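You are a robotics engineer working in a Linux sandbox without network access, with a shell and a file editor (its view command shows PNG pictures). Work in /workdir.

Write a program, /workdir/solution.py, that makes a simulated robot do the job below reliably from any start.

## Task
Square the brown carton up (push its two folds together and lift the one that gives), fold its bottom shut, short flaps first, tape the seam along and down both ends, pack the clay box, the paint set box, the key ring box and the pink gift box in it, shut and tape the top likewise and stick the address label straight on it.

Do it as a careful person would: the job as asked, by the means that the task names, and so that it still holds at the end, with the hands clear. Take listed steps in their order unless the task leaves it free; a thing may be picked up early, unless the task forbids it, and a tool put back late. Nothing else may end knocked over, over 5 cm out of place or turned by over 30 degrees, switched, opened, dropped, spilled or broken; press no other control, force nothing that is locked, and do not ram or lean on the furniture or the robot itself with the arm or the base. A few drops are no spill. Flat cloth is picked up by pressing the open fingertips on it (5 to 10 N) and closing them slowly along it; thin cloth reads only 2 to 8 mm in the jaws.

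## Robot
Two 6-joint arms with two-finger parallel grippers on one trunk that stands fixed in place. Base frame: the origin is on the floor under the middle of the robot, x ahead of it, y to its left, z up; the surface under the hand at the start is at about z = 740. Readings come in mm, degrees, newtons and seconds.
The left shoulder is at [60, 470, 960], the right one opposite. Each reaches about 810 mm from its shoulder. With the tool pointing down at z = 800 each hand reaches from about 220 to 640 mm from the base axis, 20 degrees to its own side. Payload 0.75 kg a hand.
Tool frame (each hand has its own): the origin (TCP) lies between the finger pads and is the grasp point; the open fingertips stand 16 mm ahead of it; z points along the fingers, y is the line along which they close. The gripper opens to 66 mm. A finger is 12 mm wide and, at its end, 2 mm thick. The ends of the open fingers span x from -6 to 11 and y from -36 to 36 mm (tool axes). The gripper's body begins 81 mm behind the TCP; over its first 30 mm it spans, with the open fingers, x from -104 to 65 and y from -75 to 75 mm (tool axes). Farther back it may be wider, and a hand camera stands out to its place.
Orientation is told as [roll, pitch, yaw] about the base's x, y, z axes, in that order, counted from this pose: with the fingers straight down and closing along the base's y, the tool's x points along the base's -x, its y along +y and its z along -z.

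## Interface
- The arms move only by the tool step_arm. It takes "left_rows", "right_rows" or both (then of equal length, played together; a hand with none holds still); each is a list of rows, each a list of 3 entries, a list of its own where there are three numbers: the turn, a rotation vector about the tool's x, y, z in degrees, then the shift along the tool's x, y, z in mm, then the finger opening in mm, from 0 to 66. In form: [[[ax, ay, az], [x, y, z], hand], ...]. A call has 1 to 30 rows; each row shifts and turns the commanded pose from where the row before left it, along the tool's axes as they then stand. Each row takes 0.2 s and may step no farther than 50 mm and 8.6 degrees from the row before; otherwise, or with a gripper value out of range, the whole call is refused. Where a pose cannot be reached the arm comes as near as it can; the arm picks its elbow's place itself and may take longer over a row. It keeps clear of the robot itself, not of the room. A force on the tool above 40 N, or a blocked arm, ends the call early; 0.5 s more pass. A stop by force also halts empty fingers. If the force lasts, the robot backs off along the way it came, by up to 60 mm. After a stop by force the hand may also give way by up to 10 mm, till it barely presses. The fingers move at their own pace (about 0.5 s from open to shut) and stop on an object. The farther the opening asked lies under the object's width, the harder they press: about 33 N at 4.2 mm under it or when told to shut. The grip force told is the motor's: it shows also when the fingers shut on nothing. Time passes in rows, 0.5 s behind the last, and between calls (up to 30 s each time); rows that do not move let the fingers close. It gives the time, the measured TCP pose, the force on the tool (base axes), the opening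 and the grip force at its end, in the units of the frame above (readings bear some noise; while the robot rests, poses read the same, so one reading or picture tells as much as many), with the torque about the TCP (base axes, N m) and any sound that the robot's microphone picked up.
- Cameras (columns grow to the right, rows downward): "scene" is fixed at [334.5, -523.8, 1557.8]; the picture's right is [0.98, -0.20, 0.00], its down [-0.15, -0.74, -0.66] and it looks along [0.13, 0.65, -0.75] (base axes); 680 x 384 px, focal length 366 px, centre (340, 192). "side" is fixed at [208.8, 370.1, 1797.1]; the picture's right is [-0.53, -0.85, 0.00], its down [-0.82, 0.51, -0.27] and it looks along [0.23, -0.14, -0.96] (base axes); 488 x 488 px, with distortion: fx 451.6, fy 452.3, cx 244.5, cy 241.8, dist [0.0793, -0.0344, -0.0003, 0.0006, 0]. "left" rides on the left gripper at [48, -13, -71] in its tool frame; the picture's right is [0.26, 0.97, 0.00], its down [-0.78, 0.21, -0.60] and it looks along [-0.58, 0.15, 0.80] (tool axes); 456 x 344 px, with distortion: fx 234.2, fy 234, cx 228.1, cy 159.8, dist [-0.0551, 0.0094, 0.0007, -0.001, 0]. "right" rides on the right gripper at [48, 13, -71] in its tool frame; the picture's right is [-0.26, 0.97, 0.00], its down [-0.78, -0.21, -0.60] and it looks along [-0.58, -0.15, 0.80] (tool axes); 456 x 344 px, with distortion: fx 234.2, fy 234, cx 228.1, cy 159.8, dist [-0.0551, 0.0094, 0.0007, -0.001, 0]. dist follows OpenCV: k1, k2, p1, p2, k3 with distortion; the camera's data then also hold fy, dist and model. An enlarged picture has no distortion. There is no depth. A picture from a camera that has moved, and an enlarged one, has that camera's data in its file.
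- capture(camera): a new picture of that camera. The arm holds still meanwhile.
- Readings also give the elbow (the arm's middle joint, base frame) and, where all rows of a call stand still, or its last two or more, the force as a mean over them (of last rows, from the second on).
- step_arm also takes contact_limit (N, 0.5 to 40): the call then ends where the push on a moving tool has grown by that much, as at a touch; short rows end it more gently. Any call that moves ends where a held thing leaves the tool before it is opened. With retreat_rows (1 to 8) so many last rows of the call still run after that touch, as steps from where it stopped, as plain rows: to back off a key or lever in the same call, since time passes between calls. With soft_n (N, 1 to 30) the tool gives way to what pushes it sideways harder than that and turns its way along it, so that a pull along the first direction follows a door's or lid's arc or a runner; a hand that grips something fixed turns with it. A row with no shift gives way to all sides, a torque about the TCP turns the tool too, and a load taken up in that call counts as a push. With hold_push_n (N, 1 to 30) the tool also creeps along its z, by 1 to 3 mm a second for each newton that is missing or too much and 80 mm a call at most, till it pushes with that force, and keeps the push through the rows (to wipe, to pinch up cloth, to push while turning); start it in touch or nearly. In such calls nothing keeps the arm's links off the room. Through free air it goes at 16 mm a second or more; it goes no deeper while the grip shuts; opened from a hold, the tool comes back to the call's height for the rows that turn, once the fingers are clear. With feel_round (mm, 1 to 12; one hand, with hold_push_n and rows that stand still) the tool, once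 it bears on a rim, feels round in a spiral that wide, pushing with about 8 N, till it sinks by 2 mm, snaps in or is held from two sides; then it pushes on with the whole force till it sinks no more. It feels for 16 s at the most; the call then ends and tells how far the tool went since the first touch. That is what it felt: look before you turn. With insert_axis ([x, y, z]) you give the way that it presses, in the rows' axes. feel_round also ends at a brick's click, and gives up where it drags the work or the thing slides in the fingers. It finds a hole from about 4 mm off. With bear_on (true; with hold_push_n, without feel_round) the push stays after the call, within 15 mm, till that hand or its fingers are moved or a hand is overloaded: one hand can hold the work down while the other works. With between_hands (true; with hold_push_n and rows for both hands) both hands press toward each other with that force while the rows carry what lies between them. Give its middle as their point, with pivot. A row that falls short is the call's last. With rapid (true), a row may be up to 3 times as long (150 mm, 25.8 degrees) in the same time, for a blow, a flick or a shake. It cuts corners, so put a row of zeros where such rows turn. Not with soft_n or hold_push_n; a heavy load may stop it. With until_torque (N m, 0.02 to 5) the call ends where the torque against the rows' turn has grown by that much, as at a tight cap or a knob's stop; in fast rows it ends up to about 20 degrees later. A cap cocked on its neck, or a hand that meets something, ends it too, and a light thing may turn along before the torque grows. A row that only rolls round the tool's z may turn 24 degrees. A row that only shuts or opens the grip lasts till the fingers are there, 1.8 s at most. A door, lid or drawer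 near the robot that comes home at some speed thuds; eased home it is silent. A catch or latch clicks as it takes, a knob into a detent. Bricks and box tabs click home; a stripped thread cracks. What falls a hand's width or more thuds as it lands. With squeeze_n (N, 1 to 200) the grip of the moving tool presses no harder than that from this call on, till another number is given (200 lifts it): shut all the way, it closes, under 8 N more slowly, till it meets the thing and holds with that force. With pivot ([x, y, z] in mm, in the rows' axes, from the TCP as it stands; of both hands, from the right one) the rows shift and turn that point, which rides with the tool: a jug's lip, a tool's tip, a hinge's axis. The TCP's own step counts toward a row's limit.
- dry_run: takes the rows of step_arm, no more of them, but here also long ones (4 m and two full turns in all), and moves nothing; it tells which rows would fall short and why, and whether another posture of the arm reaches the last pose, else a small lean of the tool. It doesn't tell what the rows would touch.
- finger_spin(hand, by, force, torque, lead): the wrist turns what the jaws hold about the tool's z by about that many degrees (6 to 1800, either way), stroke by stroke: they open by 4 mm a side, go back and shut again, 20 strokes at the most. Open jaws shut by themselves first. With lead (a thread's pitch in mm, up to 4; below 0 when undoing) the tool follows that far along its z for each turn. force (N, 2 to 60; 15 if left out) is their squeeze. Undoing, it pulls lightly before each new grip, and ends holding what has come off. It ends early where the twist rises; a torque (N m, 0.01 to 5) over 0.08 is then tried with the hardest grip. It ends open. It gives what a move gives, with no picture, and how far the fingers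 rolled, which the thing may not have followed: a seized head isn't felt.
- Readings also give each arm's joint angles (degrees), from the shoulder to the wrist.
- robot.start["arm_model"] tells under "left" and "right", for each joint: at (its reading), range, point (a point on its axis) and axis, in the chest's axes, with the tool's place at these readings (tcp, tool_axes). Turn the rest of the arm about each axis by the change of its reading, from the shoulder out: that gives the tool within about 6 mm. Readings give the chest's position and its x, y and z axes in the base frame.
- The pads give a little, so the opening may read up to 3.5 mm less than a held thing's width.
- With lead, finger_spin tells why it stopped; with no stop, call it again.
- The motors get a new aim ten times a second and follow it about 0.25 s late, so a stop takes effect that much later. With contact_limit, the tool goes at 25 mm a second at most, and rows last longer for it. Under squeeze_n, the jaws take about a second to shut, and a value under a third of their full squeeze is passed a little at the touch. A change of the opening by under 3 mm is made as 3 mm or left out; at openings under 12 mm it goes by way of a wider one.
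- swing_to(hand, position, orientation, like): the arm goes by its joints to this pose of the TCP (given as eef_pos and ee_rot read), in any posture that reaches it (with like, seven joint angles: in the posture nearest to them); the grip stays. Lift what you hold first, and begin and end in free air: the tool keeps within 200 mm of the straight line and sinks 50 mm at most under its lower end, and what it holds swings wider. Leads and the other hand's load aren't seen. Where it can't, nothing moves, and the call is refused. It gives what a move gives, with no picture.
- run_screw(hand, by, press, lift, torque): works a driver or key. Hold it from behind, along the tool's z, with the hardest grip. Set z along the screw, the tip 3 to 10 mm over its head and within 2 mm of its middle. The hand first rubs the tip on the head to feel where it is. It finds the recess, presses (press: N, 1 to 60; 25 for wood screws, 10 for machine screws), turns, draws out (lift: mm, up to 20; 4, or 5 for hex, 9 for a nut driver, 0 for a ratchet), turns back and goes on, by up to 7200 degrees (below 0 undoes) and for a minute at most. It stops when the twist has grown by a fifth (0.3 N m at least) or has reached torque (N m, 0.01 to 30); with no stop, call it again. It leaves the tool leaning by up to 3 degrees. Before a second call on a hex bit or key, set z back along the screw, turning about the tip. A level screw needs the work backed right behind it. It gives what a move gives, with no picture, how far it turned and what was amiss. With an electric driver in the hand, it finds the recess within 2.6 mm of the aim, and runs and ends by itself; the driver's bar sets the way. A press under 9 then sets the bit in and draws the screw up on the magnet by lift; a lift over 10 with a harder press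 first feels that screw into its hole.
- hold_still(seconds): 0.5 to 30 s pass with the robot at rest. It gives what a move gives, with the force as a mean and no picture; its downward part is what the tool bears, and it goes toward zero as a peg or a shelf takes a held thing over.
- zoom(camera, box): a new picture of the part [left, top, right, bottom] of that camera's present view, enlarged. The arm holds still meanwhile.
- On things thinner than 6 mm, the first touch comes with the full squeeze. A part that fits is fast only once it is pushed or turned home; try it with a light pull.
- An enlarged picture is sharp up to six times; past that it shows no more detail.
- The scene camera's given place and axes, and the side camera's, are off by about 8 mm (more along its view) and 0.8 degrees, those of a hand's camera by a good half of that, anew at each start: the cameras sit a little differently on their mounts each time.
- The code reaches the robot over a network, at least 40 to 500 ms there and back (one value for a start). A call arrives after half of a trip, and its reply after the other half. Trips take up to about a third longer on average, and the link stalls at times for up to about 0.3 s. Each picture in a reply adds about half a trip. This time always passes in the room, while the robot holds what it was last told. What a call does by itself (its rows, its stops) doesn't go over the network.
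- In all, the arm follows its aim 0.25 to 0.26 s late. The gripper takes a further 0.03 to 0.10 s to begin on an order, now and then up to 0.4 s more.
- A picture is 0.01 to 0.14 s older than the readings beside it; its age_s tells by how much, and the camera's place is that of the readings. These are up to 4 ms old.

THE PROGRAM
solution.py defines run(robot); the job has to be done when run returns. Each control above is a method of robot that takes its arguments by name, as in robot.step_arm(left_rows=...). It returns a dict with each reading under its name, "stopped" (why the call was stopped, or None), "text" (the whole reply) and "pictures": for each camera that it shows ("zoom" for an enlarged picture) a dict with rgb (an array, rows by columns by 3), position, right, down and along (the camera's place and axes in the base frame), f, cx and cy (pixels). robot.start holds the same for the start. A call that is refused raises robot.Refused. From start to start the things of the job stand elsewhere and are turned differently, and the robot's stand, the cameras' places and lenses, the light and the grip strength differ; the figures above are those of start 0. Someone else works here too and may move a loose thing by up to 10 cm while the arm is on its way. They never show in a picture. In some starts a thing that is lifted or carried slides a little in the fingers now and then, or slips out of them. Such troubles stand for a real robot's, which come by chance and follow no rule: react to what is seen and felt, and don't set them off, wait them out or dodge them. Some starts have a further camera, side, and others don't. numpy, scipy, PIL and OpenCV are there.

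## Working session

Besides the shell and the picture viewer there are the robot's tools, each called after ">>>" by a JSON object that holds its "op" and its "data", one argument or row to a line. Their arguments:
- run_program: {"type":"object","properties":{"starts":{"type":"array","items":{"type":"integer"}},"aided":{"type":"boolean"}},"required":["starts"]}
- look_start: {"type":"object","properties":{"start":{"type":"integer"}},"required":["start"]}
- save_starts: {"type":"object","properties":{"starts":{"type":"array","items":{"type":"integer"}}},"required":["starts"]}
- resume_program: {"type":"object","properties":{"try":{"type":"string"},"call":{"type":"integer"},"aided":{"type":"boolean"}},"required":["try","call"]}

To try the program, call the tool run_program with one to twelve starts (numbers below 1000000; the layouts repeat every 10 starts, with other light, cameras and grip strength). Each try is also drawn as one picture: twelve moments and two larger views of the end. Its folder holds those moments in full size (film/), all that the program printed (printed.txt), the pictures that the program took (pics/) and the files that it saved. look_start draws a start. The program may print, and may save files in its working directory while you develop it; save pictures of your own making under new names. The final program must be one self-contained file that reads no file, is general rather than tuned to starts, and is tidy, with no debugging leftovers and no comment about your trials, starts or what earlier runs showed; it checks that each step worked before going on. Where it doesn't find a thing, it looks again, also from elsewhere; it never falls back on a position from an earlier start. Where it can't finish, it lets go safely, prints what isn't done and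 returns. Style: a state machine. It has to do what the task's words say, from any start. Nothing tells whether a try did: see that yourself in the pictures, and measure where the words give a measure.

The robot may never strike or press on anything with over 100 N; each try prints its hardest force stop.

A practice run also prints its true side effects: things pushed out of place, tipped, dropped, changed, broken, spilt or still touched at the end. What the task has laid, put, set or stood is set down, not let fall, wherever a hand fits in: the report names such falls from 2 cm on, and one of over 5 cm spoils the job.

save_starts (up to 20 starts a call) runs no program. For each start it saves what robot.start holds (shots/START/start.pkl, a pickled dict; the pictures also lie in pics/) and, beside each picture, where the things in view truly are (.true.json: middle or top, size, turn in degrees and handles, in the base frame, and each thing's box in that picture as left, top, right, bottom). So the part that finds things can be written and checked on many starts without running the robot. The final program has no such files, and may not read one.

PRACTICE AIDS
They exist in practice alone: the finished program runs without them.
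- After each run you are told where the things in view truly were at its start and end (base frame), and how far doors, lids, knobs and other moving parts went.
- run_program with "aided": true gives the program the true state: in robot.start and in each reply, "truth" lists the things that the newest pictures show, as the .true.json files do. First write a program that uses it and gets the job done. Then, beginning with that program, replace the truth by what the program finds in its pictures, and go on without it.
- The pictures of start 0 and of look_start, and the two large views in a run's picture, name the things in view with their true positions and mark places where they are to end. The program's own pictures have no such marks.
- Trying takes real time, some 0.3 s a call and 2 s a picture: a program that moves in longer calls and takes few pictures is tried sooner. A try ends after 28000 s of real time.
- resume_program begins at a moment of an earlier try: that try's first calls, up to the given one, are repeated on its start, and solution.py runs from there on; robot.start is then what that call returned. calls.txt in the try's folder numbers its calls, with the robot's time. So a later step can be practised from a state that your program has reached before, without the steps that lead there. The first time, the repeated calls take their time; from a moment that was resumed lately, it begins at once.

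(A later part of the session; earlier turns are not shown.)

```bash
cd /workdir/dev; sed -n 420,769p src/g_job.py
```

```text
        self.find(GUN, RIGHT, self.place[GUN], 130)
        path = self.gun_path(self.place[GUN], PICK, 1)
        pick = path[0].having(jaw=44)
        check(clearance(pick, [self.obstacles[LABEL]]) > -2, 'the tape gun lies too near the label feeder')
        self.go(RIGHT, pick.shifted(Z * 70))
        self.move(RIGHT, pick, step=8)
        self.settle(RIGHT)
        self.grip(RIGHT, 0)
        check(18 < self.right.opening < 25, 'the handle is not between the fingers')
        del self.obstacles[GUN]
        self.right.load = (.4, NIP)
        self.move(RIGHT, *path[1:], step=12)
        self.hold_gun(Grasp())
        self.shift(RIGHT, Z * 60, step=12)
        self.play({RIGHT: joint_path(self.right, [self.right.posture, GUN_UP, GATES[1]], 0, 30, 5)})
        self.swing(RIGHT, GATES[-1])
        return self.tape_first_end

    def carry_gun(self, *stop):
        q = self.right.solve(taping(self.carton, self.grasp, *stop), GATES[-1])
        self.play({RIGHT: joint_path(self.right, [self.right.posture, q], 0, 30, 5)})

    def press_wall(self, end, first, last):
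        """Press the tape on to an end wall at spots from the first height and lean to the last, zigzag over its middle."""
        inward, s, sag, rips = -self.carton.t * end, 124, 0, np.zeros(8, bool)
        spots = np.column_stack([np.linspace(first, last, 6), np.tile((5, -5), 3) + end + 1])
        between = (spots[3:5] + spots[4:]) / 2

        def press(*stops, step=3):
            self.roll(*[((s + off) * end, height + sag, lean * end, inward * push, 0, aside) for off, push in stops],
                      step=step, turn=2)
            rips[i] |= self.heard('rip')
            self.hold_gun(self.grasp._replace(give=-end * np.interp(self.right.opening - self.snug, *GIVING)))

        i, height, lean, aside = 0, *first, 0
        press((19, 0), step=8)
        for i, (height, lean, aside) in enumerate([*spots, *between]):
            if i >= len(spots) and rips[3:].any():
                break
            press((6, 0), (1, 2))
            for _ in range(5):
                sag = np.clip(sag - .6 * (self.roller_height() - height), -10, 12)
                press((0, WALL_PUSH))
                lacking = WALL_PUSH - self.right.pressing(inward)
                s = np.clip(s - 1.5 * lacking, 116, 132)
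                if lacking < .5 and abs(self.roller_height() - height) < 4:
                    break
            self.shift(RIGHT, -inward * 6)
        self.shift(RIGHT, Z * 4 - inward * 8)
        self.hold_gun(self.grasp._replace(give=0))
        check(rips.any() or self.carton.stance in self.taped, 'no tape came off on an end wall')

    def tape_first_end(self):
        self.carry_gun(-160, 40, -20)
        self.snug = self.right.opening
        self.see_grasp(self.see_seam(), (6, 8, 4, .1))
        self.press_wall(-1, (-47, 54), (-13, 62))
        self.roll((-140, 14, -50, ZERO, -6), (-135, 32, -25, ZERO, -10), (-110, 34, 0, ZERO, -10))
        return self.tape_seam

    def tape_seam(self):
        self.see_grasp(self.see_seam(), (5, .1, .1, .1))
        carton = self.carton
        self.roll((-97, 22, 0), (-97, 9, 0, -Z * 8), step=3)
        height = self.roller_height()
        self.roll((-97, height, 0, -Z * 12), (-14, height, 0, -Z * 12), step=5)
        self.shift(LEFT, ZERO, Z * 30, carton.t * 85)
        self.see_grasp(self.see_seam(-12), (5, .1, .1, .1))
        carton = self.carton
        self.shift(LEFT, Z * 30 + carton.w * 170 - carton.t * 85)
        self.roll((0, height, 0, -Z * 12), (110, height, 27, -Z * 12), step=5)
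        self.roll(*[(105, height, 48 - 2 * push, -Z * push) for push in np.arange(9.5, 4, -.7)])
        self.go(LEFT, top_holder(carton, 35).shifted(carton.w * 40))
        self.move(LEFT, top_holder(carton, 8))
        self.move(LEFT, top_holder(carton, 2, 24), step=5)
        self.roll((104, 30, 45), (140, 30, 60))
        return self.tape_last_end

    def tape_last_end(self):
        self.press_wall(1, (-13, 72), (-47, 62))
        self.roll((144, 0, 54), (190, 45, 42, ZERO, -5), step=8)
        self.shift(LEFT, ZERO, Z * 50)
        self.park(LEFT)
        self.roll((150, 50, 10, ZERO, -8), step=20, turn=4)
        self.taped.add(self.carton.stance)
        return self.return_gun

    def return_gun(self):
        arm, home = self.right, self.home
        self.hold_gun(self.grasp._replace(give=0))
        path = self.gun_path(home, self.grasp, 2)[::-1]
        self.play({RIGHT: joint_path(arm, [arm.posture, GATES[-1]], 0, 30, 5)})
        self.swing(RIGHT, GATES[1])
        above = arm.solve(path[0].shifted(Z * 60), GUN_UP)
        self.play({RIGHT: joint_path(arm, [arm.posture, GUN_UP, above], 0, 30, 5)})
        self.move(RIGHT, path[0], step=10)
        arm.load, arm.held, arm.spot = (.4, NIP), EMPTY, TIP
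        self.move(RIGHT, *path[1:], step=12)
        arm.load, self.grasp = NO_LOAD, None
        self.note(GUN, home)
        self.grip(RIGHT, 50)
        self.shift(RIGHT, Z * 80)
        return self.inspect_tape

    def tape_gaps(self):
        """The number of spots along the seam and down the ends that are no warmer in colour than the card beside them."""
        carton = self.see_carton(self.carton.folded(100, 45, 100, 45))
        views = self.close_ups(carton.point(0, 0, carton.top), 400)
        for side, end in zip(SIDES, (1, -1)):
            views += self.look(side, carton.point(85 * end, 0, carton.top - 10), heading(carton.t * end - carton.w * .6), 45, 270)
        spots = [(carton.point(s, 0, carton.top), Z) for s in np.linspace(-100, 100, 12)]
        spots += [(carton.point(113.5 * end, 0, carton.top - down), carton.t * end) for end in (1, -1) for down in (14, 31, 48)]
        gaps = 0
        for spot, out in spots:
            across = spot + np.outer((-12, -7, 7, 12, -48, -40, 40, 48), carton.w)
            warm = [view.sample(warmth, view.project(across)) for view in views if unit(view.pose.p - spot) @ out > .25]
            excess = [w[:4].mean() - np.median(w[4:]) for w in warm if np.isfinite(w).all()]
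            gaps += bool(excess) and max(excess) < .05
        return gaps

    def inspect_tape(self):
        self.find(GUN, RIGHT, self.home, 130)
        check(not self.tape_gaps(), 'the tape has gaps')
        self.done.add(BOTTOM if self.carton.stance == UPTURNED else TOP)
        return self.flip if self.carton.stance == UPTURNED else self.fetch_label

    # ---- packing

    def flip(self):
        """Turn the carton over between the hands, in the air."""
        carton = self.see_carton()
        place = Carton(UPTURNED, max(392, self.front + 55), 32, carton.heading)
        low = TABLE + 77

        def check_hold():
            left, right = (arm.pose.p - arm.aim.p for arm in (self.left, self.right))
            check((right - left) @ carton.w < 13, 'the carton is not between the hands')

        self.take_between_hands(842, 0)
        self.move_both(flippers(carton, 870, 0, 20), flippers(place, 938, 0, 0), step=10, turn=3)
        check_hold()
        self.expect(Carton(UPRIGHT, *place.numbers[:3]))
        self.move_both(*[flippers(place, 938, turn, 0) for turn in (45, 90, 135, 180)], turn=5)
        check_hold()
        self.move_both(flippers(place, 890, 180, 15), flippers(place, low + 13, 180, 27), step=10, turn=3)
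        self.move_both(flippers(place, low, 180, 27), step=3)
        self.release_between_hands(low)
        return self.spread

    def spread(self):
        """Bend the long flaps outward, to make room for the hand."""
        if self.carton.stance == UPTURNED:
            return self.flip
        carton = self.see_carton(self.carton.folded(0, -55, 0, -55))
        if max(carton.flaps[1], carton.flaps[3]) < -40:
            return self.take_box
        for side, pose in zip(SIDES, spreaders(carton, 9, 105)):
            self.go(side, pose)
        self.move_both(spreaders(carton, 16, 60), step=12)
        self.move_both(*[spreaders(carton, angle, 52, np.clip(1 - angle / 4, 0, 7)) for angle in range(5, -121, -5)])
        self.move_both(*[spreaders(carton, angle) for angle in range(-110, -30, 10)])
        self.move_both([arm.aim.shifted(Z * 60) for arm in self.arm.values()])
        self.expect(carton.folded(0, -55, 0, -55))
        return self.spread

    def box_grip(self, name):
        """The pose from which to take a box across its width, with the most room for the fingers."""
        (x, y, yaw, _), (length, width, height) = self.place[name], SIZES[name]
        on_board = self.obstacles[BOARD].distance(vec(x, y, TABLE + 4)) < 0
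        top = vec(x, y, TABLE + 9 * on_board + height + 1)
        others = [self.obstacles[other] for other in self.obstacles if other not in (name, BOARD)]
        homeward = unit((SHOULDER[LEFT] + Y * 100 - top) * (1, 1, 0))
        ways = [rot(Z, yaw + turn) @ X for turn in range(0, 360, 90 if length == width else 180)]
        poses = [Pose(top, axes_zx(leaning(way, 12), way), min(66, width + 16)) for way in ways]
        poses = [pose for pose in poses if self.left.postures(pose.shifted(Z * 60), 1, 6)]
        check(poses, f'the {name} is out of reach')
        return max(poses, key=lambda pose: min(clearance(pose, others), 3) + pose.R[:, 0] @ homeward)

    def take_box(self):
        if not self.unpacked:
            self.done.add(PACKED)
            return self.true_up
        name = self.unpacked[0]
        self.park(RIGHT)
        self.find(name, LEFT, self.place[name], 130)
        pick = self.box_grip(name)
        self.go(LEFT, pick.shifted(Z * 70).having(jaw=66))
        self.move(LEFT, pick.shifted(Z * 34), step=10)
        kind, found = KINDS[name], self.place[name]
        now = fit([self.picture(LEFT)], kind.at, found, (4, 4, 2, 1), kind.colour, (9, 5, 3, 3), step=3)
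        if now.share < .4 or norm((now.x - found)[:2]) > 7:
            self.shift(LEFT, Z * 70)
            return self.take_box
        self.move(LEFT, pick.shifted((now.x - found)[:3] * (1, 1, 0)), step=6)
        self.settle(LEFT)
        self.grip(LEFT, 0)
        check(abs(self.left.opening - SIZES[name][1] + 1) < 5, f'the {name} is not between the fingers')
        self.left.held = np.array([(x, 0, 18, 34) for x in (-30, 0, 30)], float)
        del self.obstacles[name]
        self.shift(LEFT, Z * 60, step=10)
        return self.put_box

    def put_box(self):
        """The two long boxes go on the carton's floor, the two small ones on those; all keep clear of the short flaps."""
        name, carton = self.unpacked[0], self.carton
        (_, width, height), (aside, floor, tilt) = SIZES[name], SLOTS[name]
        put = Pose(carton.point(0, aside - .3 * tilt, TABLE + floor + height + 5 + .4 * abs(tilt)),
                   rot(carton.t, -tilt) @ axes_zx(leaning(carton.t, 12), carton.t), 0)
        self.go(LEFT, put.shifted(Z * (985 - put.p[2])))
        self.move(LEFT, put.shifted(Z * 32))
        try:
            self.move(LEFT, put, step=5)
        except Stopped:
            check(self.left.pose.p[2] < put.p[2] + 26, f'the {name} does not go down')
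        self.unpacked.pop(0)
        self.left.held = EMPTY
        self.grip(LEFT, width + 8)
        self.shift(LEFT, Z * 30 - carton.w * tilt / 2, Z * (930 - put.p[2]), step=12)
        self.see_carton(sides=(LEFT,))
        return self.take_box

    # ---- the label

    def fetch_label(self):
        carton = self.see_carton()
        self.find(LABEL, RIGHT, self.place[LABEL], 130)
        x, y, yaw, _ = self.place[LABEL]
        way = rot(Z, yaw) @ X
        pinch = label_holder(vec(x, y, KINDS[LABEL].height + 4) - way * 57, yaw, 30, 26)
        self.go(RIGHT, pinch.shifted(Z * 40 - way * 45), -1)
        self.move(RIGHT, pinch.shifted(Z * 10 - way * 30), step=10)
        self.settle(RIGHT)
        self.move(RIGHT, pinch, step=5)
        self.settle(RIGHT)
        self.grip(RIGHT, 0)
        self.shift(RIGHT, Z * 12 - way * 5, Z * 23 - way * 7, step=4)
        self.shift(RIGHT, Z * 25 - way * 18, Z * 50, step=6)
        return self.see_label

    def label_hand(self, s, height, jaw=0):
        """The right hand's pose with the label's held edge at this place over the carton."""
        carton, (shift, twist) = self.carton, self.label_error
        return label_holder(carton.point(s, LABEL_ASIDE, carton.top + height) - shift, carton.heading - 180 - twist, 24, jaw)

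    def see_label(self):
        """Measure how the label hangs from the fingers."""
        carton, self.label_error = self.carton, (ZERO, 0)
        self.move(RIGHT, self.label_hand(36, 110), self.label_hand(36, 95))
        self.settle(RIGHT)
        middle = carton.point(0, LABEL_ASIDE, carton.top + 60)
        views = self.look(LEFT, middle, 70, 60, 330) + self.close_ups(middle, 300)
        wanted = vec(*carton.point(36, LABEL_ASIDE, 0)[:2], carton.heading - 180, carton.top + 95, 15)
        starts = [wanted + np.eye(5)[2] * turn for turn in range(-24, 25, 8)]
        result = fit(views, hanging_label, search(views, hanging_label, starts, white, 24, 4), (8, 8, 8, 4, 6), white, step=5)
        check(result.share > .4, 'the label is not in the hand')
        self.label_error = (result.x - wanted)[[0, 1, 3]], (result.x - wanted)[2]
        self.move(RIGHT, self.label_hand(36, 72), step=6)
        self.settle(RIGHT)
        return self.lay_label

    def lay_label(self):
        """Set the label's free edge on the carton, and lay the rest down after it."""
        stops = (38, 58), (44, 42), (50, 28), (53, 14), *[(54, 14, 14)] * 3
        self.move(RIGHT, *[self.label_hand(*stop) for stop in stops], step=5)
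        out = -unit(self.right.aim.R[:, 2] * (1, 1, 0))
        self.shift(RIGHT, out * 22 + Z * 6, out * 10 + Z * 20, step=6)
        return self.press_label

    def press_label(self):
        """Dab the label down from end to end; a stroke would drag the carton along."""
        carton = self.carton
        R = axes_zy(leaning(rot(Z, 30) @ carton.t, 32), Z)

        def hand(s, height, push=0):
            return placed(carton.point(s, LABEL_ASIDE, carton.top + height), R, 0, -Z * push)

        dabs = [hand(s, *stop) for s in np.linspace(46, -52, 7) for stop in ((9,), (1, 5), (1, 5), (9,))]
        self.move(RIGHT, hand(55, 30), *dabs, hand(-30, 90), step=17, turn=7)
        views = [self.picture(LEFT)] + self.close_ups(carton.point(0, 0, carton.top), 300)
        wanted = vec(*carton.point(-3, LABEL_ASIDE, 0)[:2], carton.heading, carton.top)
        result = fit(views, KINDS[LABEL].at, wanted, (8, 8, 8, 2), white, step=5)
        if result.share > .5 and abs(result.x[2] - carton.heading) < 6:
            self.done.add(LABELLED)

    # ---- after a mishap

    def withdraw(self, side):
        """Open a hand that carries nothing, and draw it back until it has room."""
        arm = self.arm[side]
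        self.grip(side, min(66, arm.opening + 20))
        for way in [Z * 10] + [Z * 8 - arm.aim.R[:, 2] * 30] * 4 + [Z * 30] * 4:
            if self.space(side, arm.jaw).room(arm.posture)[0] > 15:
                return
            if arm.postures(arm.aim.shifted(way), np.sign(arm.posture[4])):
                self.shift(side, way, step=8)

    def recover(self):
        """Get the hands clear, and go back to a state that begins with a look."""
        for side, name in ((RIGHT, GUN), (LEFT, self.unpacked and self.unpacked[0])):
            arm = self.arm[side]
            if arm.has_dropped:
                self.note(name, vec(*arm.pose.p[:2], *self.place[name][2:]))
                arm.load, arm.held, arm.spot, self.grasp = NO_LOAD, EMPTY, TIP, None
        if len(self.left.held):
            self.shift(LEFT, Z * max(0, 985 - self.left.aim.p[2]), step=10)
            return self.put_box
        if self.grasp:
            if self.right.posture[4] < 0:
                s = (self.right.point(self.right.spot) - self.carton.centre) @ self.carton.t
                self.shift(RIGHT, self.carton.t * np.sign(s) * 15 * (abs(s) > 110), Z * max(0, 45 - self.roller_height()))
            self.withdraw(LEFT)
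            self.park(LEFT)
            return self.return_gun
        for side in (RIGHT, LEFT):
            self.withdraw(side)
        self.park(*SIDES)
        return self.resumption

    def let_go(self):
        """Set down what is still held, and leave the hands clear."""
        for side, arm in self.arm.items():
            with suppress(Trouble):
                if len(arm.held):
                    self.shift(side, Z * (TABLE + 20 - arm.aim.p[2]), step=5, contact_limit=12)
            with suppress(Trouble):
                self.withdraw(side)

    def run(self):
        back_to = {self.square: self.slide, self.stand_up: self.true_up, self.crease: self.true_up, self.flip: self.spread,
                   self.put_box: self.take_box, self.see_label: self.fetch_label, self.lay_label: self.press_label}
        back_to.update(dict.fromkeys((self.realign, self.fetch_gun, self.tape_first_end, self.tape_seam,
                                      self.tape_last_end, self.return_gun, self.inspect_tape), self.shut))
        visits, failures = Counter(), Counter()
        while self.state:
            state, step = self.state, (self.state, len(self.done), len(self.unpacked))
            visits[step] += 1
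            self.tries = failures[step]
            if self.tries > 4 or visits[step] > 14:
                self.let_go()
                break
            try:
                self.state = state()
            except Trouble as trouble:
                print(f'{state.__name__}: {trouble}')
                failures[step] += 1
                if state != self.recover:
                    self.resumption = back_to.get(state, state)
                self.state = self.recover
        undone = [goal for goal in GOALS if goal not in self.done]
        print('Not done: ' + '; '.join(undone) if undone else 'All done.')
```

```bash
cd /workdir/dev; cat src/b_arm.py src/f_hands.py
```

```text
# ----------------------------------------------------------------------------------------------------- control

SOFTNESS = vec(.75, .17, .11, .5, .4, 4.)  # degrees that a joint gives per N m
STICTION = vec(.08, .72, .28, .08, .14, .12)  # degrees that a moving joint trails its command
STAND_EDGE, WRIST_FLOOR = 255, 903.5  # behind this x, the robot takes its wrists no lower than this z
NO_LOAD, EMPTY = (0., ZERO), np.zeros((0, 4))


class Arm:
    """One arm in true coordinates. Its commands lead the aim by what weight, push and friction will take away."""

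    def __init__(self, side, reply):
        self.side = side
        self.offset = np.zeros(6)  # true joint angles less the readings
        self.seat = np.zeros(6)  # how far its base is turned and shifted
        self.load = NO_LOAD  # kg, and its centre in the tool frame
        self.spot = TIP  # where the push acts, tool frame
        self.held = EMPTY  # balls round what the hand carries, tool frame
        self.jaw = 66.
        self.read(reply)
        self.adopt()

    def read(self, reply):
        self.reading = np.delete(np.array(reply[self.side + '_joint angles'], float), 2)
        self.opening = reply[self.side + '_opening']

    @property
    def q(self):
        return self.reading + self.offset

    @property
    def pose(self):
        return self.at(self.q)

    @property
    def has_dropped(self):
        return len(self.held) and self.opening < 15

    def at(self, q):
        return seated(self.side, forward(self.side, q), self.seat)

    def point(self, spot):
        return self.pose.p + self.pose.R @ spot

    def adopt(self):
        """Take the place where the arm is for its aim; its command is then known only roughly."""
        self.posture, self.way, self.bias = self.q, np.zeros(6), np.zeros(6)
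        self.aim = self.pose.having(jaw=self.jaw, push=ZERO)
        self.command, self.adrift = self.lead(), True

    def torques(self):
        axes, elbow, wrist, R = chain(self.side, self.posture)
        shoulder, p = SHOULDER[self.side], wrist + R[:, 2] * HAND
        pivots = np.array([shoulder, shoulder, elbow, wrist, wrist, wrist])
        masses = ((.79, shoulder + (elbow - shoulder) * .67, 2), (.32, elbow + (wrist - elbow) * .35, 3),
                  (.41, elbow + (wrist - elbow) * .85, 4), (.665, wrist + R[:, 2] * 90.5, 6),
                  (self.load[0], p + R @ self.load[1], 6))
        torque = -(axes * np.cross(p + R @ self.spot - pivots, self.aim.push)).sum(1)
        for mass, centre, joints in masses:
            torque[:joints] += (axes * np.cross(centre - pivots, -Z * 9.81 * mass)).sum(1)[:joints]
        return torque / 1000

    def lead(self):
        q = self.posture - self.offset - SOFTNESS * self.torques() + STICTION * self.way + self.bias
        pose = forward(self.side, q)
        wrist = pose.p - pose.R[:, 2] * HAND
        return pose.shifted(Z * max(0, WRIST_FLOOR - wrist[2]) * (wrist[0] < STAND_EDGE))

    def pressing(self, way):
        """The force with which the hand presses in a level direction, told by how far the first joint gives."""
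        lever = MIRROR[self.side] * np.cross(self.point(self.spot) - SHOULDER[self.side], way)[2] / 1000
        return self.aim.push @ way - (self.q - self.posture)[0] / SOFTNESS[0] / lever

    def postures(self, pose, bent=None, margin=0):
        return [q for q in inverse(self.side, seated(self.side, pose, self.seat, back=True))
                if joint_margin(q - self.offset) > margin and (bent is None or q[4] * bent > 0)]

    def solve(self, pose, near=None):
        postures = self.postures(pose)
        if not postures:
            raise Unreachable(f'the {self.side} hand cannot reach {pose.p.round()}')
        return nearest(postures, self.posture if near is None else near)

    def check(self, path):
        q = self.posture
        for pose in path:
            q, before = self.solve(pose, q), q
            if np.abs(q - before).max() > 40:
                raise Unreachable(f'the {self.side} wrist would flip at {pose.p.round()}')

    def row(self, pose):
        """The step_arm row that moves the aim on to this pose."""
        q = self.solve(pose)
        self.way = np.clip(self.way + (q - self.posture) / .12, -1, 1)
        self.posture, self.aim, self.jaw = q, pose, pose.jaw
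        old, new = self.command, self.lead()
        turn, shift = rotvec(old.R.T @ new.R), old.R.T @ (new.p - old.p)
        turn *= min(1, 8.5 / (norm(turn) + 1e-9))
        shift *= min(1, 49.5 / (norm(shift) + 1e-9))
        self.command = Pose(old.p + old.R @ shift, old.R @ from_rotvec(turn))
        return [turn.round(4).tolist(), shift.round(3).tolist(), float(pose.jaw)]

    def line(self, poses, step, turn, start=None):
        """Poses, one a row, along straight lines through the given ones."""
        path, a = [], start or self.aim
        for b in poses:
            b = filled(b, a)
            path += between(a, b, rows_between(a, b, step, turn))
            a = b
        return path


def filled(pose, before):
    return pose.having(jaw=before.jaw if pose.jaw is None else pose.jaw,
                       push=before.push if pose.push is None else pose.push)


def rows_between(a, b, step, turn):
    return max(1, math.ceil(max(norm(b.p - a.p) / step, norm(rotvec(b.R @ a.R.T)) / turn, norm(b.push - a.push) / 5)))


def between(a, b, rows):
    v = rotvec(b.R @ a.R.T)
    return [Pose(a.p + (b.p - a.p) * k, from_rotvec(v * k) @ a.R, b.jaw, a.push + (b.push - a.push) * k)
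            for k in np.arange(1, rows + 1) / rows]


class Arms:
    """Both arms, moved through the robot's calls."""

    def __init__(self, robot):
        self.robot = robot
        self.reply = robot.start
        self.arm = {side: Arm(side, robot.start) for side in SIDES}
        self.left, self.right = self.arm[LEFT], self.arm[RIGHT]

    def call(self, name, **arguments):
        try:
            reply = getattr(self.robot, name)(**arguments)
        except self.robot.Refused as refusal:
            raise Unreachable(f'{name} was refused: {refusal}') from None
        if 'time_s' in reply:
            self.reply = reply
            for arm in self.arm.values():
                arm.read(reply)
            if reply['stopped'] or 'out of reach' in reply['text']:
                for arm in self.arm.values():
                    arm.adopt()
                raise Stopped(reply['stopped'] or 'out of reach')
        return reply

    def heard(self, sound):
        return any(sound in line.split('heard')[1] for line in self.reply['text'].split('\n') if 'heard' in line)

    def play(self, paths, **options):
        for side, path in paths.items():
            self.arm[side].check(path)
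        count = max(map(len, paths.values()))
        for first in range(0, count, 30):
            rows = range(first, min(count, first + 30))
            self.call('step_arm', **options, **{side + '_rows': [self.arm[side].row(path[min(i, len(path) - 1)])
                                                                for i in rows] for side, path in paths.items()})

    def move(self, side, *poses, step=20, turn=6, **options):
        self.play({side: self.arm[side].line(poses, step, turn)}, **options)

    def move_both(self, *pairs, step=20, turn=6, **options):
        """Both hands pass each pair of poses (left, right) at the same time."""
        paths, last = {LEFT: [], RIGHT: []}, (self.left.aim, self.right.aim)
        for pair in pairs:
            pair = [filled(b, a) for a, b in zip(last, pair)]
            rows = max(rows_between(a, b, step, turn) for a, b in zip(last, pair))
            for side, a, b in zip(SIDES, last, pair):
                paths[side] += between(a, b, rows)
            last = pair
        self.play(paths, **options)

    def shift(self, side, *shifts, **options):
        """Move on by each shift in turn, without pushing."""
        aim = self.arm[side].aim.having(push=ZERO)
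        self.move(side, *[aim.shifted(total) for total in np.cumsum(shifts, 0)], **options)

    def grip(self, side, jaw, **options):
        self.play({side: [self.arm[side].aim.having(jaw=jaw)] * 3}, **options)

    def swing(self, side, q):
        """Go by the joints to a posture. This also tells the robot the whole command anew."""
        arm = self.arm[side]
        arm.way, arm.bias = np.clip((q - arm.q) / 2, -1, 1), np.zeros(6)
        arm.posture, arm.aim = q, arm.at(q).having(jaw=arm.jaw, push=ZERO)
        arm.command = arm.lead()
        rpy = Rotation.from_matrix(arm.command.R @ DOWN).as_euler('xyz', degrees=True)
        try:
            self.call('swing_to', hand=side, position=arm.command.p.round(2).tolist(),
                      orientation=rpy.round(3).tolist(), like=np.insert(q - arm.offset, 2, 0).round(1).tolist())
        except Unreachable:
            arm.adopt()
            raise
        arm.adrift = False

    def settle(self, *sides, within=1.2):
        """Take up what is left between aim and reading while the hands are in free air."""
        for _ in range(3):
            astray = [self.arm[side] for side in sides if norm(self.arm[side].pose.p - self.arm[side].aim.p) > within]
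            if not astray:
                return
            for arm in astray:
                error = arm.posture - arm.q
                off = np.abs(error) > vec(.08, .1, .1, .25, .25, .5)
                arm.bias[off] += .8 * error[off]
                arm.way[off] = np.sign(error[off])
            self.play({arm.side: [arm.aim] for arm in astray})


# ------------------------------------------------------------------------------ where the hands go on the carton

CHISEL_EDGES = vec(0, -2, 16), vec(0, -33, 16)


def raised(side, pose, height, lean=15):
    """The pose with its fingertips higher, leaning toward the shoulder to stay in reach."""
    tip = pose.p + pose.R @ TIP
    return placed(tip + Z * height, rot(np.cross(Z, SHOULDER[side] - tip), lean) @ pose.R, pose.jaw, ZERO)


def pressers(carton, push, lift=0, came_from=None):
    """Both hands' open fingertips on the flat carton; they lean into the way that they have come."""
    R, poses = rot(Z, carton.heading - 90) @ DOWN, []
    for s in (30, -180):
        way = carton.point(s, 0, 0) - (came_from or carton).point(s, 0, 0)
        poses.append(placed(carton.point(s, 0, TABLE + 9 + lift), R, 66, way * 3 / max(norm(way), 8) - Z * push))
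    return poses


def chisels(carton, angle, aside, off=0., lifts=(0., 0.), effort=1.):
    """The left fingers, shut, at the fold on the table; one right finger in the notch of the fold that rises."""
    def by_angle(angles, values):
        return np.interp(angle, angles, values)

    square = rot(Z, carton.heading - 90)
    along = carton.t * by_angle((20, 35, 60, 90, 104, 115), (17, 9, 6, 2.5, 2, 0)) * effort
    down = Z * by_angle((15, 35, 60, 90, 130), (0, 3, 9, 14, 12)) * effort
    notch = carton.point(-LENGTH / 2 - WIDTH * cos(angle) - 1.5 * sin(angle) - off, aside,
                         TABLE + CARD + WIDTH * sin(angle) + lifts[1])
    return (placed(carton.point(LENGTH / 2 + off, aside, TABLE + by_angle((20, 30, 60), (2.5, 5.5, 9.5)) + lifts[0]),
                   square @ rot(X, -by_angle((65, 100), (28, 41))) @ DOWN, 0, -along, spot=CHISEL_EDGES[0]),
            placed(notch, square @ rot(X, by_angle((8, 45, 90), (15, 40, 45))) @ DOWN, 66, along - down,
                   spot=CHISEL_EDGES[1]))


def opening_path(flat, goal, aside, angles, lifts=(0., 0.)):
    """The chisels at each angle, while the carton is taken from where it lay to the goal."""
    start = max(34, flat.skew)
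    return [chisels(flat.toward(goal, ramp(angle, start, start + 38)), angle, aside, 0, lifts) for angle in angles]


def on_flap(hinge, out, angle, radius, off):
    """A point `off` outside a flap that is folded inward by the angle; `out` is its wall's outward direction."""
    return hinge + out * (off * cos(angle) - radius * sin(angle)) + Z * (radius * cos(angle) + off * sin(angle))


def end_holders(carton, skew, jaw):
    """Both hands round the short flaps, their tips on the end walls, which they turn to the skew."""
    R = rot(Z, skew - 90) @ axes_zx(leaning(-carton.w, 13), -carton.w)
    return [placed(carton.point(end * (LENGTH + CARD) / 2, 0, carton.short_hinge - 6), R, jaw) for end in (1, -1)]


def straddlers(carton, inside, depth, jaw=66):
    """Both hands astride the end walls, their middles `inside` them and their tips `depth` under the hinges."""
    R = axes_zx(leaning(-carton.w, 13 if carton.flaps[3] > -30 else 20), -carton.w)
    return [placed(carton.point(end * (LENGTH / 2 - inside), 18, carton.short_hinge - depth), R, jaw) for end in (1, -1)]


def folder(carton, side, angle, radius=50, off=0, push=0):
    """A hand's shut fingertips on a long flap: the left ones on the back flap, the right ones on the front flap."""
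    out, lean = carton.w * -MIRROR[side], np.interp(angle, (0, 90), (29, 42))
    R = axes_zy(leaning(carton.t * -MIRROR[side], 25) * cos(lean) - out * sin(lean), carton.w)
    point = on_flap(carton.point(-15, 0, carton.long_hinge) + out * 76.75, out, angle, radius, off + 5.5)
    return placed(point, R, 0, -push * (out * cos(angle) + Z * sin(angle)))


def seam_holder(carton, aside, height, push=0):
    """The open left hand with a fingertip on each long flap."""
    return placed(carton.point(42, aside, carton.top + height), axes_zx(leaning(carton.t, 35), carton.t), 66, -Z * push)


def top_holder(carton, height, push=0):
    """The shut left fingers on the middle of the taped carton, from behind, clear of the gun."""
    way = rot(Z, -66) @ carton.t
    return placed(carton.point(-5, 15, carton.top + height), axes_zx(leaning(way, 42), way), 0, -Z * push)


def flippers(carton, z, turn, pitch, off=0, push=8):
    """The shut left fingers as a pivot on the back wall; the open right ones on the front wall turn the carton."""
    w = carton.w
    R = rot(w, turn - 160) @ axes_zx(w, -Z)
    return (placed(carton.point(0, 82.5 + off, z), axes_zx(-w - .75 * carton.t - .6 * Z, -Z), 0, -w * push),
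            placed(carton.point(0, -78.5 - off - 6 * sin(pitch), z), R @ rot(Y, -pitch * np.sign(R[2, 0])), 66, w * push))


def spreaders(carton, angle, radius=52, push=0):
    """Both hands' open fingertips on the inside of the long flaps."""
    return [placed(on_flap(carton.point(0, 75 * side, carton.long_hinge), out, angle, radius, -7),
                   axes_zx(leaning(out, np.interp(angle, (-60, 0), (30, 22))), -carton.w), 66,
                   push * (out * cos(angle) + Z * sin(angle)))
            for side in (1, -1) for out in [carton.w * side]]


# ------------------------------------------------------------------------------------- the tape gun and the label

NIP = vec(0, 0, 8)  # where the gun's handle lies between the pads
GUN_BALLS = np.array([(190, -28, 0, 36), (157, -18, 0, 38), (84, 25, 0, 66), (14, 0, 0, 30), (-86, 0, 0, 24)], float)
GUN_MASS, GUN_CENTRE = .66, vec(70, 16.5, -3)
GUN_UP = vec(5, 10, 80, 84, 60, -95)  # a posture on the way to the gates in which the gun keeps hanging


class Grasp(NamedTuple):
    """How the gun sits in the hand: turned about the pads' axis, slid along and into the jaws, and prising them open."""
    slant: float = 83.
    slid: float = -2.
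    deep: float = -11.
    give: float = 0.

    @property
    def gun(self):
        R = rot(Y, self.slant) @ np.column_stack([Z, -Y, X]) @ rot(Z, self.give)
        return Pose(NIP - R @ vec(self.slid, 0, self.deep), R)

    def point(self, in_gun):
        return self.gun.p + in_gun @ self.gun.R.T

    def hand(self, roller, R, push=ZERO):
        """The hand's pose for the gun's roller at a point, with the gun's axes R."""
        return placed(roller, R @ self.gun.R.T, 0, push, spot=self.point(ROLLER))


PICK = Grasp(86, 0, -15)


def propping(place, home, grasp, lift):
    """The gun is too long to be lifted level, so it is reared up with its roller on the table until it hangs."""
    here, start = (vec(x, y, TABLE) + rot(Z, yaw) @ ROLLER for x, y, yaw in (place[:3], home[:3]))
    stages = np.array([(0, 0, place[2], *(here - start)[:2]), (16, -3, -21, -21, -42), (37, 16, -24, -37, -58),
                       (53, 41, -32, -51, -63), (73, 62, -33, -65, -66)])
    path = []
    for stage in np.linspace(0, 4, 21):
        pitch, roll, turn, dx, dy = (np.interp(stage, range(5), column) for column in stages.T)
        R = rot(Z, turn) @ rot(Y, pitch) @ rot(X, roll)
        lowest = np.append(-12.5 * unit(R[2, :2] - (1e-3, 0)), -29)
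        path.append(grasp.hand(start + vec(dx, dy, lift * min(1, 3 * stage) - R[2] @ lowest), R))
    return path


def taping(carton, grasp, s, height, lean, push=ZERO, roll=0, aside=0):
    """The roller over the seam; the gun leans toward the left end, and when it leans far it is square to the end walls."""
    yaw = (carton.skew - 90) * ramp(abs(lean), 30, 50)
    R = rot(carton.t, roll) @ rot(Z, yaw) @ axes_zx(-carton.w, leaning(carton.t, lean))
    return grasp.hand(carton.point(s, aside, carton.top + height), R, push)


def label_holder(edge, heading, slope, jaw):
    """The right fingers round the end of a label that leaves its edge with this heading and slopes down."""
    R = rot(Z, heading) @ rot(Y, slope)
    return placed(edge + R @ vec(11, -8, 0), axes_zy(R @ rot(Z, 30) @ X, R @ Z), jaw)
```

```bash
cd /workdir/dev; cat src/a_geo.py src/e_rig.py src/z_run.py
```

```text
"""Square, shut, tape, pack and label a carton with two arms.

The job is a state machine (class Job). It stands on four layers: geometry, a controller for the soft arms,
a planner for moves through free air, and vision that fits the outlines of known shapes to the pictures.
Lengths are in mm, angles in degrees, forces in newtons; vectors are in the base frame unless said otherwise.
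"""
import math
from collections import Counter
from contextlib import suppress
from typing import NamedTuple

import cv2
import numpy as np
from scipy.spatial.transform import Rotation

# ---------------------------------------------------------------------------------------------------- geometry

X, Y, Z = np.eye(3)
ZERO = np.zeros(3)
DOWN = np.diag([-1., 1., -1.])
TIP = np.array([0., 0., 16.])
norm = np.linalg.norm


def vec(*values):
    return np.array(values, float)


def sin(angle):
    return math.sin(math.radians(angle))


def cos(angle):
    return math.cos(math.radians(angle))


def unit(v):
    return v / norm(v)


def heading(v):
    return math.degrees(math.atan2(v[1], v[0]))


def wrapped(angle, period=360):
    return (angle + period / 2) % period - period / 2


def from_rotvec(v):
    return cv2.Rodrigues(np.radians(np.asarray(v, float)))[0]


def rotvec(R):
    return np.degrees(Rotation.from_matrix(R).as_rotvec())


def rot(axis, angle):
    return from_rotvec(unit(axis) * angle)


def axes_zx(z, x):
    """Tool axes with z as given and x as near as may be to the given one."""
    z = unit(z)
    x = unit(x - z * (x @ z))
    return np.column_stack([x, np.cross(z, x), z])


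def axes_zy(z, y):
    return axes_zx(z, np.cross(y, z))


def leaning(way, angle):
    """Direction of fingers that point down from a hand which leans toward `way`."""
    return -Z * cos(angle) - way * sin(angle)


class Pose(NamedTuple):
    """An aim for a hand. `jaw` and `push` (the force to press with) stay as they were if left out."""
    p: np.ndarray
    R: np.ndarray
    jaw: float = None
    push: np.ndarray = None

    def shifted(self, by):
        return self._replace(p=self.p + by)

    def having(self, **changes):
        return self._replace(**changes)


def placed(point, R, jaw=None, push=None, spot=TIP):
    """The pose that brings `spot` (tool frame) to `point`."""
    return Pose(point - R @ spot, R, jaw, push)


class Block:
    def __init__(self, centre, size, yaw=0.):
        self.centre, self.half, self.R = np.asarray(centre, float), np.asarray(size, float) / 2, rot(Z, yaw)

    def distance(self, points):
        d = np.abs((points - self.centre) @ self.R) - self.half
        return norm(np.maximum(d, 0), axis=-1) + np.minimum(d.max(-1), 0)


class Trouble(Exception):
    """A step did not go as planned; the job looks again and may repeat it."""


class Stopped(Trouble):
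    """The robot ended a move early."""


class Unreachable(Trouble):
    """No posture or no free way leads to a pose."""


# -------------------------------------------------------------------------------------------------- kinematics

SIDES = LEFT, RIGHT = 'left', 'right'
OTHER = {LEFT: RIGHT, RIGHT: LEFT}
MIRROR = {LEFT: -1., RIGHT: 1.}
SHOULDER = {LEFT: vec(60, 470, 960), RIGHT: vec(60, -470, 960)}
UPPER_ARM, FOREARM, HAND, BEND = 305.9, 300., 199.8, 11.31
LIMITS = np.array([[-175, 175], [-104, 70], [2, 178], [-175, 175], [-105, 126], [-175, 175]], float)
FLANGE = np.array([[0, 0, 1], [0, 1, 0], [-1, 0, 0]], float)


def chain(side, q):
    """The six joint axes, the elbow, the wrist and the tool's axes."""
    m = MIRROR[side]
    base = from_rotvec((0, 0, m * q[0]))
    elbow = SHOULDER[side] + base @ vec(sin(q[1] + BEND), 0, cos(q[1] + BEND)) * UPPER_ARM
    fore = base @ from_rotvec((0, q[1] + q[2] - 90, 0))
    rolled = fore @ from_rotvec((m * q[3], 0, 0))
    R = rolled @ from_rotvec((0, q[4], 0)) @ from_rotvec((m * q[5], 0, 0)) @ FLANGE
    axes = np.array([m * Z, base[:, 1], base[:, 1], m * fore[:, 0], rolled[:, 1], m * R[:, 2]])
    return axes, elbow, elbow + fore[:, 0] * FOREARM, R


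def forward(side, q):
    _, _, wrist, R = chain(side, q)
    return Pose(wrist + R[:, 2] * HAND, R)


def seated(side, pose, seat, back=False):
    """The pose as it comes out with the arm's base turned and shifted by six numbers, or the way back from that."""
    R, shoulder = from_rotvec(seat[:3]), SHOULDER[side]
    if back:
        return pose.having(p=shoulder + R.T @ (pose.p - shoulder - seat[3:]), R=R.T @ pose.R)
    return pose.having(p=shoulder + seat[3:] + R @ (pose.p - shoulder), R=R @ pose.R)


def inverse(side, pose):
    """The two elbow-up postures of a pose, the wrist bent either way; none if it is out of reach."""
    m = MIRROR[side]
    w = pose.p - pose.R[:, 2] * HAND - SHOULDER[side]
    d = norm(w)
    if not 60 < d < UPPER_ARM + FOREARM - .5:
        return []
    lift = math.degrees(math.acos((UPPER_ARM ** 2 + d ** 2 - FOREARM ** 2) / (2 * UPPER_ARM * d)))
    knee = math.degrees(math.acos((UPPER_ARM ** 2 + FOREARM ** 2 - d ** 2) / (2 * UPPER_ARM * FOREARM)))
    q2, q3 = heading((w[2], norm(w[:2]))) - lift - BEND, 180 - knee + BEND
    M = (from_rotvec((0, 0, heading(w))) @ from_rotvec((0, q2 + q3 - 90, 0))).T @ pose.R @ FLANGE.T
    q5 = math.degrees(math.acos(min(1, max(-1, M[0, 0]))))
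    return [vec(m * heading(w), q2, q3, m * heading((-g * M[2, 0], g * M[1, 0])), g * q5,
                m * heading((g * M[0, 2], g * M[0, 1]))) for g in (1, -1)]


def joint_margin(q):
    return np.minimum(q - LIMITS[:, 0], LIMITS[:, 1] - q).min()


def nearest(postures, q):
    return min(postures, key=lambda other: np.abs(other - q).sum())


# --------------------------------------------------------------------------------------- the robot as a whole

PARKED = {side: Pose(vec(330, -MIRROR[side] * 440, 1060), DOWN, 66) for side in SIDES}
GATES = {1: vec(28, 0, 84, 30, 15, -30), -1: vec(28, 0, 104, -20, -15, 20)}
TIP_CORNERS = np.array([(8, 32.4, 16), (8, -32.4, 16)])


def nudged(pose, error):
    """The pose turned and shifted along its own axes by six numbers."""
    return Pose(pose.p + pose.R @ error[3:], pose.R @ from_rotvec(error[:3]))


class Rig(Arms):
    """The arms with their cameras and with what they know to be in the way."""

    def __init__(self, robot):
        super().__init__(robot)
        start = robot.start
        self.fixed = {name: View(name, picture) for name, picture in start['pictures'].items() if name not in SIDES}
        self.camera_error = {name: np.zeros(6) for name in start['pictures']}
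        self.mount = {}
        for side in SIDES:
            R = Rotation.from_euler('xyz', start[side + '_ee_rot'], degrees=True).as_matrix() @ DOWN
            camera = View(side, start['pictures'][side]).told
            self.mount[side] = Pose(R.T @ (camera.p - start[side + '_eef_pos']), R.T @ camera.R)
        self.obstacles = {}

    def blocks(self, but=()):
        return ROOM + [block for name, block in self.obstacles.items() if name not in but]

    def space(self, side, jaw):
        return Space(self.arm[side], self.arm[OTHER[side]], self.blocks(), jaw)

    def go_posture(self, side, q, jaw=None, step=42, turn=7.5):
        """Go through free air to a posture with the wrist bent as it is now."""
        arm = self.arm[side]
        jaw = arm.jaw if jaw is None else jaw
        for tries_left in (2, 1, 0):
            try:
                if arm.adrift:
                    self.swing(side, arm.posture)
                way = self.space(side, max(jaw, arm.jaw)).way(arm.posture, q)
                return self.play({side: joint_path(arm, way, jaw, step, turn)})
            except Stopped:
                if not tries_left or arm.has_dropped:
                    raise
                step, turn = step / 2, turn / 1.5

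    def bend_wrist(self, side, bent, **pace):
        """Have the wrist bent down (1) or up (-1). It swings through its stretched posture high over the table."""
        if self.arm[side].posture[4] * bent < 0:
            self.go_posture(side, GATES[-bent], **pace)
            self.swing(side, GATES[bent])

    def go(self, side, pose, bent=1):
        postures = self.arm[side].postures(pose, bent, margin=2)
        if not postures:
            raise Unreachable(f'the {side} hand cannot reach {pose.p.round()}')
        self.bend_wrist(side, bent)
        self.go_posture(side, postures[0], pose.jaw)

    def camera_pose(self, view):
        """Where the view's camera truly was."""
        pose = view.told
        if view.camera in SIDES:
            arm, mount = self.arm[view.camera], self.mount[view.camera]
            tool = arm.at(view.reading + arm.offset)
            pose = Pose(tool.p + tool.R @ mount.p, tool.R @ mount.R)
        return nudged(pose, self.camera_error[view.camera])

    def prepared(self, view):
        """The view with its camera put right and the robot's own parts blinded out."""
        if view.camera in SIDES:
            arm, mount = self.arm[view.camera], self.mount[view.camera]
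            R = view.told.R @ mount.R.T
            view.reading = nearest(inverse(arm.side, Pose(view.told.p - R @ mount.p, R)) or [arm.reading], arm.reading)
        view.pose = self.camera_pose(view)
        for arm in self.arm.values():
            pose = arm.pose
            halo = vec(1, 1, 1) * (2 * CORNERS - 1)[:, None] * (1.5 if arm.side == view.camera else 4)
            for finger in fingers(arm.opening):
                view.cover((finger + halo).reshape(-1, 3) @ pose.R.T + pose.p)
            if arm.side != view.camera:
                centres, radii, _ = arm_balls(arm.side, arm.q, arm.opening, EMPTY)
                ring = np.array([view.pose.R @ vec(cos(a), sin(a), 0) for a in range(0, 360, 30)])
                for centre, radius in zip(centres[12:], radii[12:]):
                    view.cover(centre + ring * (radius + 3))
        return view

    def picture(self, camera):
        return self.prepared(View(camera, self.call('capture', camera=camera)['pictures'][camera]))

    def close_ups(self, point, size):
        """Enlarged pictures of the fixed cameras round a point, from those that have it in view."""
        views = []
        for name, whole in self.fixed.items():
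            pose = self.camera_pose(whole)
            middle, corner = whole.project(point, pose), whole.light.shape[::-1]
            half = whole.focus[0] * size / 2 / norm(point - pose.p)
            if (middle > 0).all() and (middle < corner).all():
                box = np.concatenate([np.maximum(middle - half, 0), np.minimum(middle + half, corner)])
                reply = self.call('zoom', camera=name, box=[int(v) for v in box])
                views.append(self.prepared(View(name, reply['pictures']['zoom'])))
        return views

    def viewpoint(self, side, point, bearing, slope, spin, distance):
        """The pose whose camera sees the point from this bearing and slope, a little above its picture's middle."""
        gaze = -(rot(Z, bearing) @ vec(cos(slope), 0, sin(slope)))
        camera = axes_zy(gaze, rot(Z, bearing) @ -X + Z * 1e-3) @ rot(Z, spin) @ rot(X, -13)
        R = camera @ self.mount[side].R.T
        return Pose(point - gaze * distance - R @ self.mount[side].p, R, 66)

    def look(self, side, point, bearing, slope, distance):
        """A picture of the point by the hand's camera, from as near the given side as the arm can get; or none."""
        arm, space = self.arm[side], self.space(side, 66)
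        for turned in (0, 20, -20, 45, -45):
            poses = [self.viewpoint(side, point, bearing + turned, slope, spin, distance) for spin in range(-180, 180, 15)]
            postures = [q for pose in poses for q in arm.postures(pose, 1, 10)
                        if q[2] > 45 and (space.room(q) > (25, 0)).all()]
            if postures:
                self.bend_wrist(side, 1)
                self.go_posture(side, nearest(postures, arm.postures(PARKED[side], 1)[0]), 66)
                return [self.picture(side)]
        return []

    def park(self, *sides):
        for side in sides:
            self.go(side, PARKED[side])

    def fingertips(self, side, views):
        """Pixels of the open fingertips' corners. The fingers are what stays dark in all of a hand's pictures."""
        bright = cv2.resize(np.max([view.light for view in views], 0), None, fx=4, fy=4, interpolation=cv2.INTER_CUBIC)
        pixels = []
        for corner in TIP_CORNERS:
            tip, root = views[0].project(np.array([corner, corner * vec(0, 1.4, -1.2)]), self.mount[side])
            window = np.mgrid[-130:130, -130:130].reshape(2, -1).T + (tip * 4).astype(int)
            light = bright[window[:, 1], window[:, 0]]
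            dark = (window[light < np.percentile(light, 5) + 28] + .5) / 4
            ahead = dark @ unit(tip - root)
            pixels.append(dark[ahead > ahead.max() - .5].mean(0))
        return np.array(pixels)

    def fit_errors(self, views, carton):
        """Fit the errors of the arms and the cameras, together with the place of the flat carton."""
        own = {side: [view for view in views if view.camera == side] for side in SIDES}
        tips = {side: self.fingertips(side, own[side]) for side in SIDES}

        def cameras(x):
            self.left.offset, self.left.seat, self.right.offset, self.right.seat, *errors = x[3:].reshape(-1, 6)
            self.camera_error = dict(zip(self.camera_error, errors))
            return [self.camera_pose(view) for view in views]

        def marks():
            misses = [own[side][0].project(TIP_CORNERS, nudged(self.mount[side], self.camera_error[side])) - tips[side]
                      for side in SIDES]
            return np.tile(np.ravel(misses) * .4, 30)

        spread = np.concatenate([(30, 30, 3)] + [(1, 1, 1, 2.5, 2.5, 3), (.4, .4, .01, 5, 4, 3)] * 2 + [
            (.35, .35, .35, 4, 4, 5) if name in SIDES else (.8, .8, .8, 8, 8, 12) for name in self.camera_error])
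        result = fit(views, lambda x: lying_carton((*x[:3], 2)), np.append(carton[:3], np.zeros(len(spread) - 3)),
                     spread, kraft, (45, 35, 25, 16, 10, 6, 4, 3), cameras=cameras, marks=marks)
        for arm in self.arm.values():
            arm.adopt()
        return result




def run(robot):
    Job(robot).run()
```

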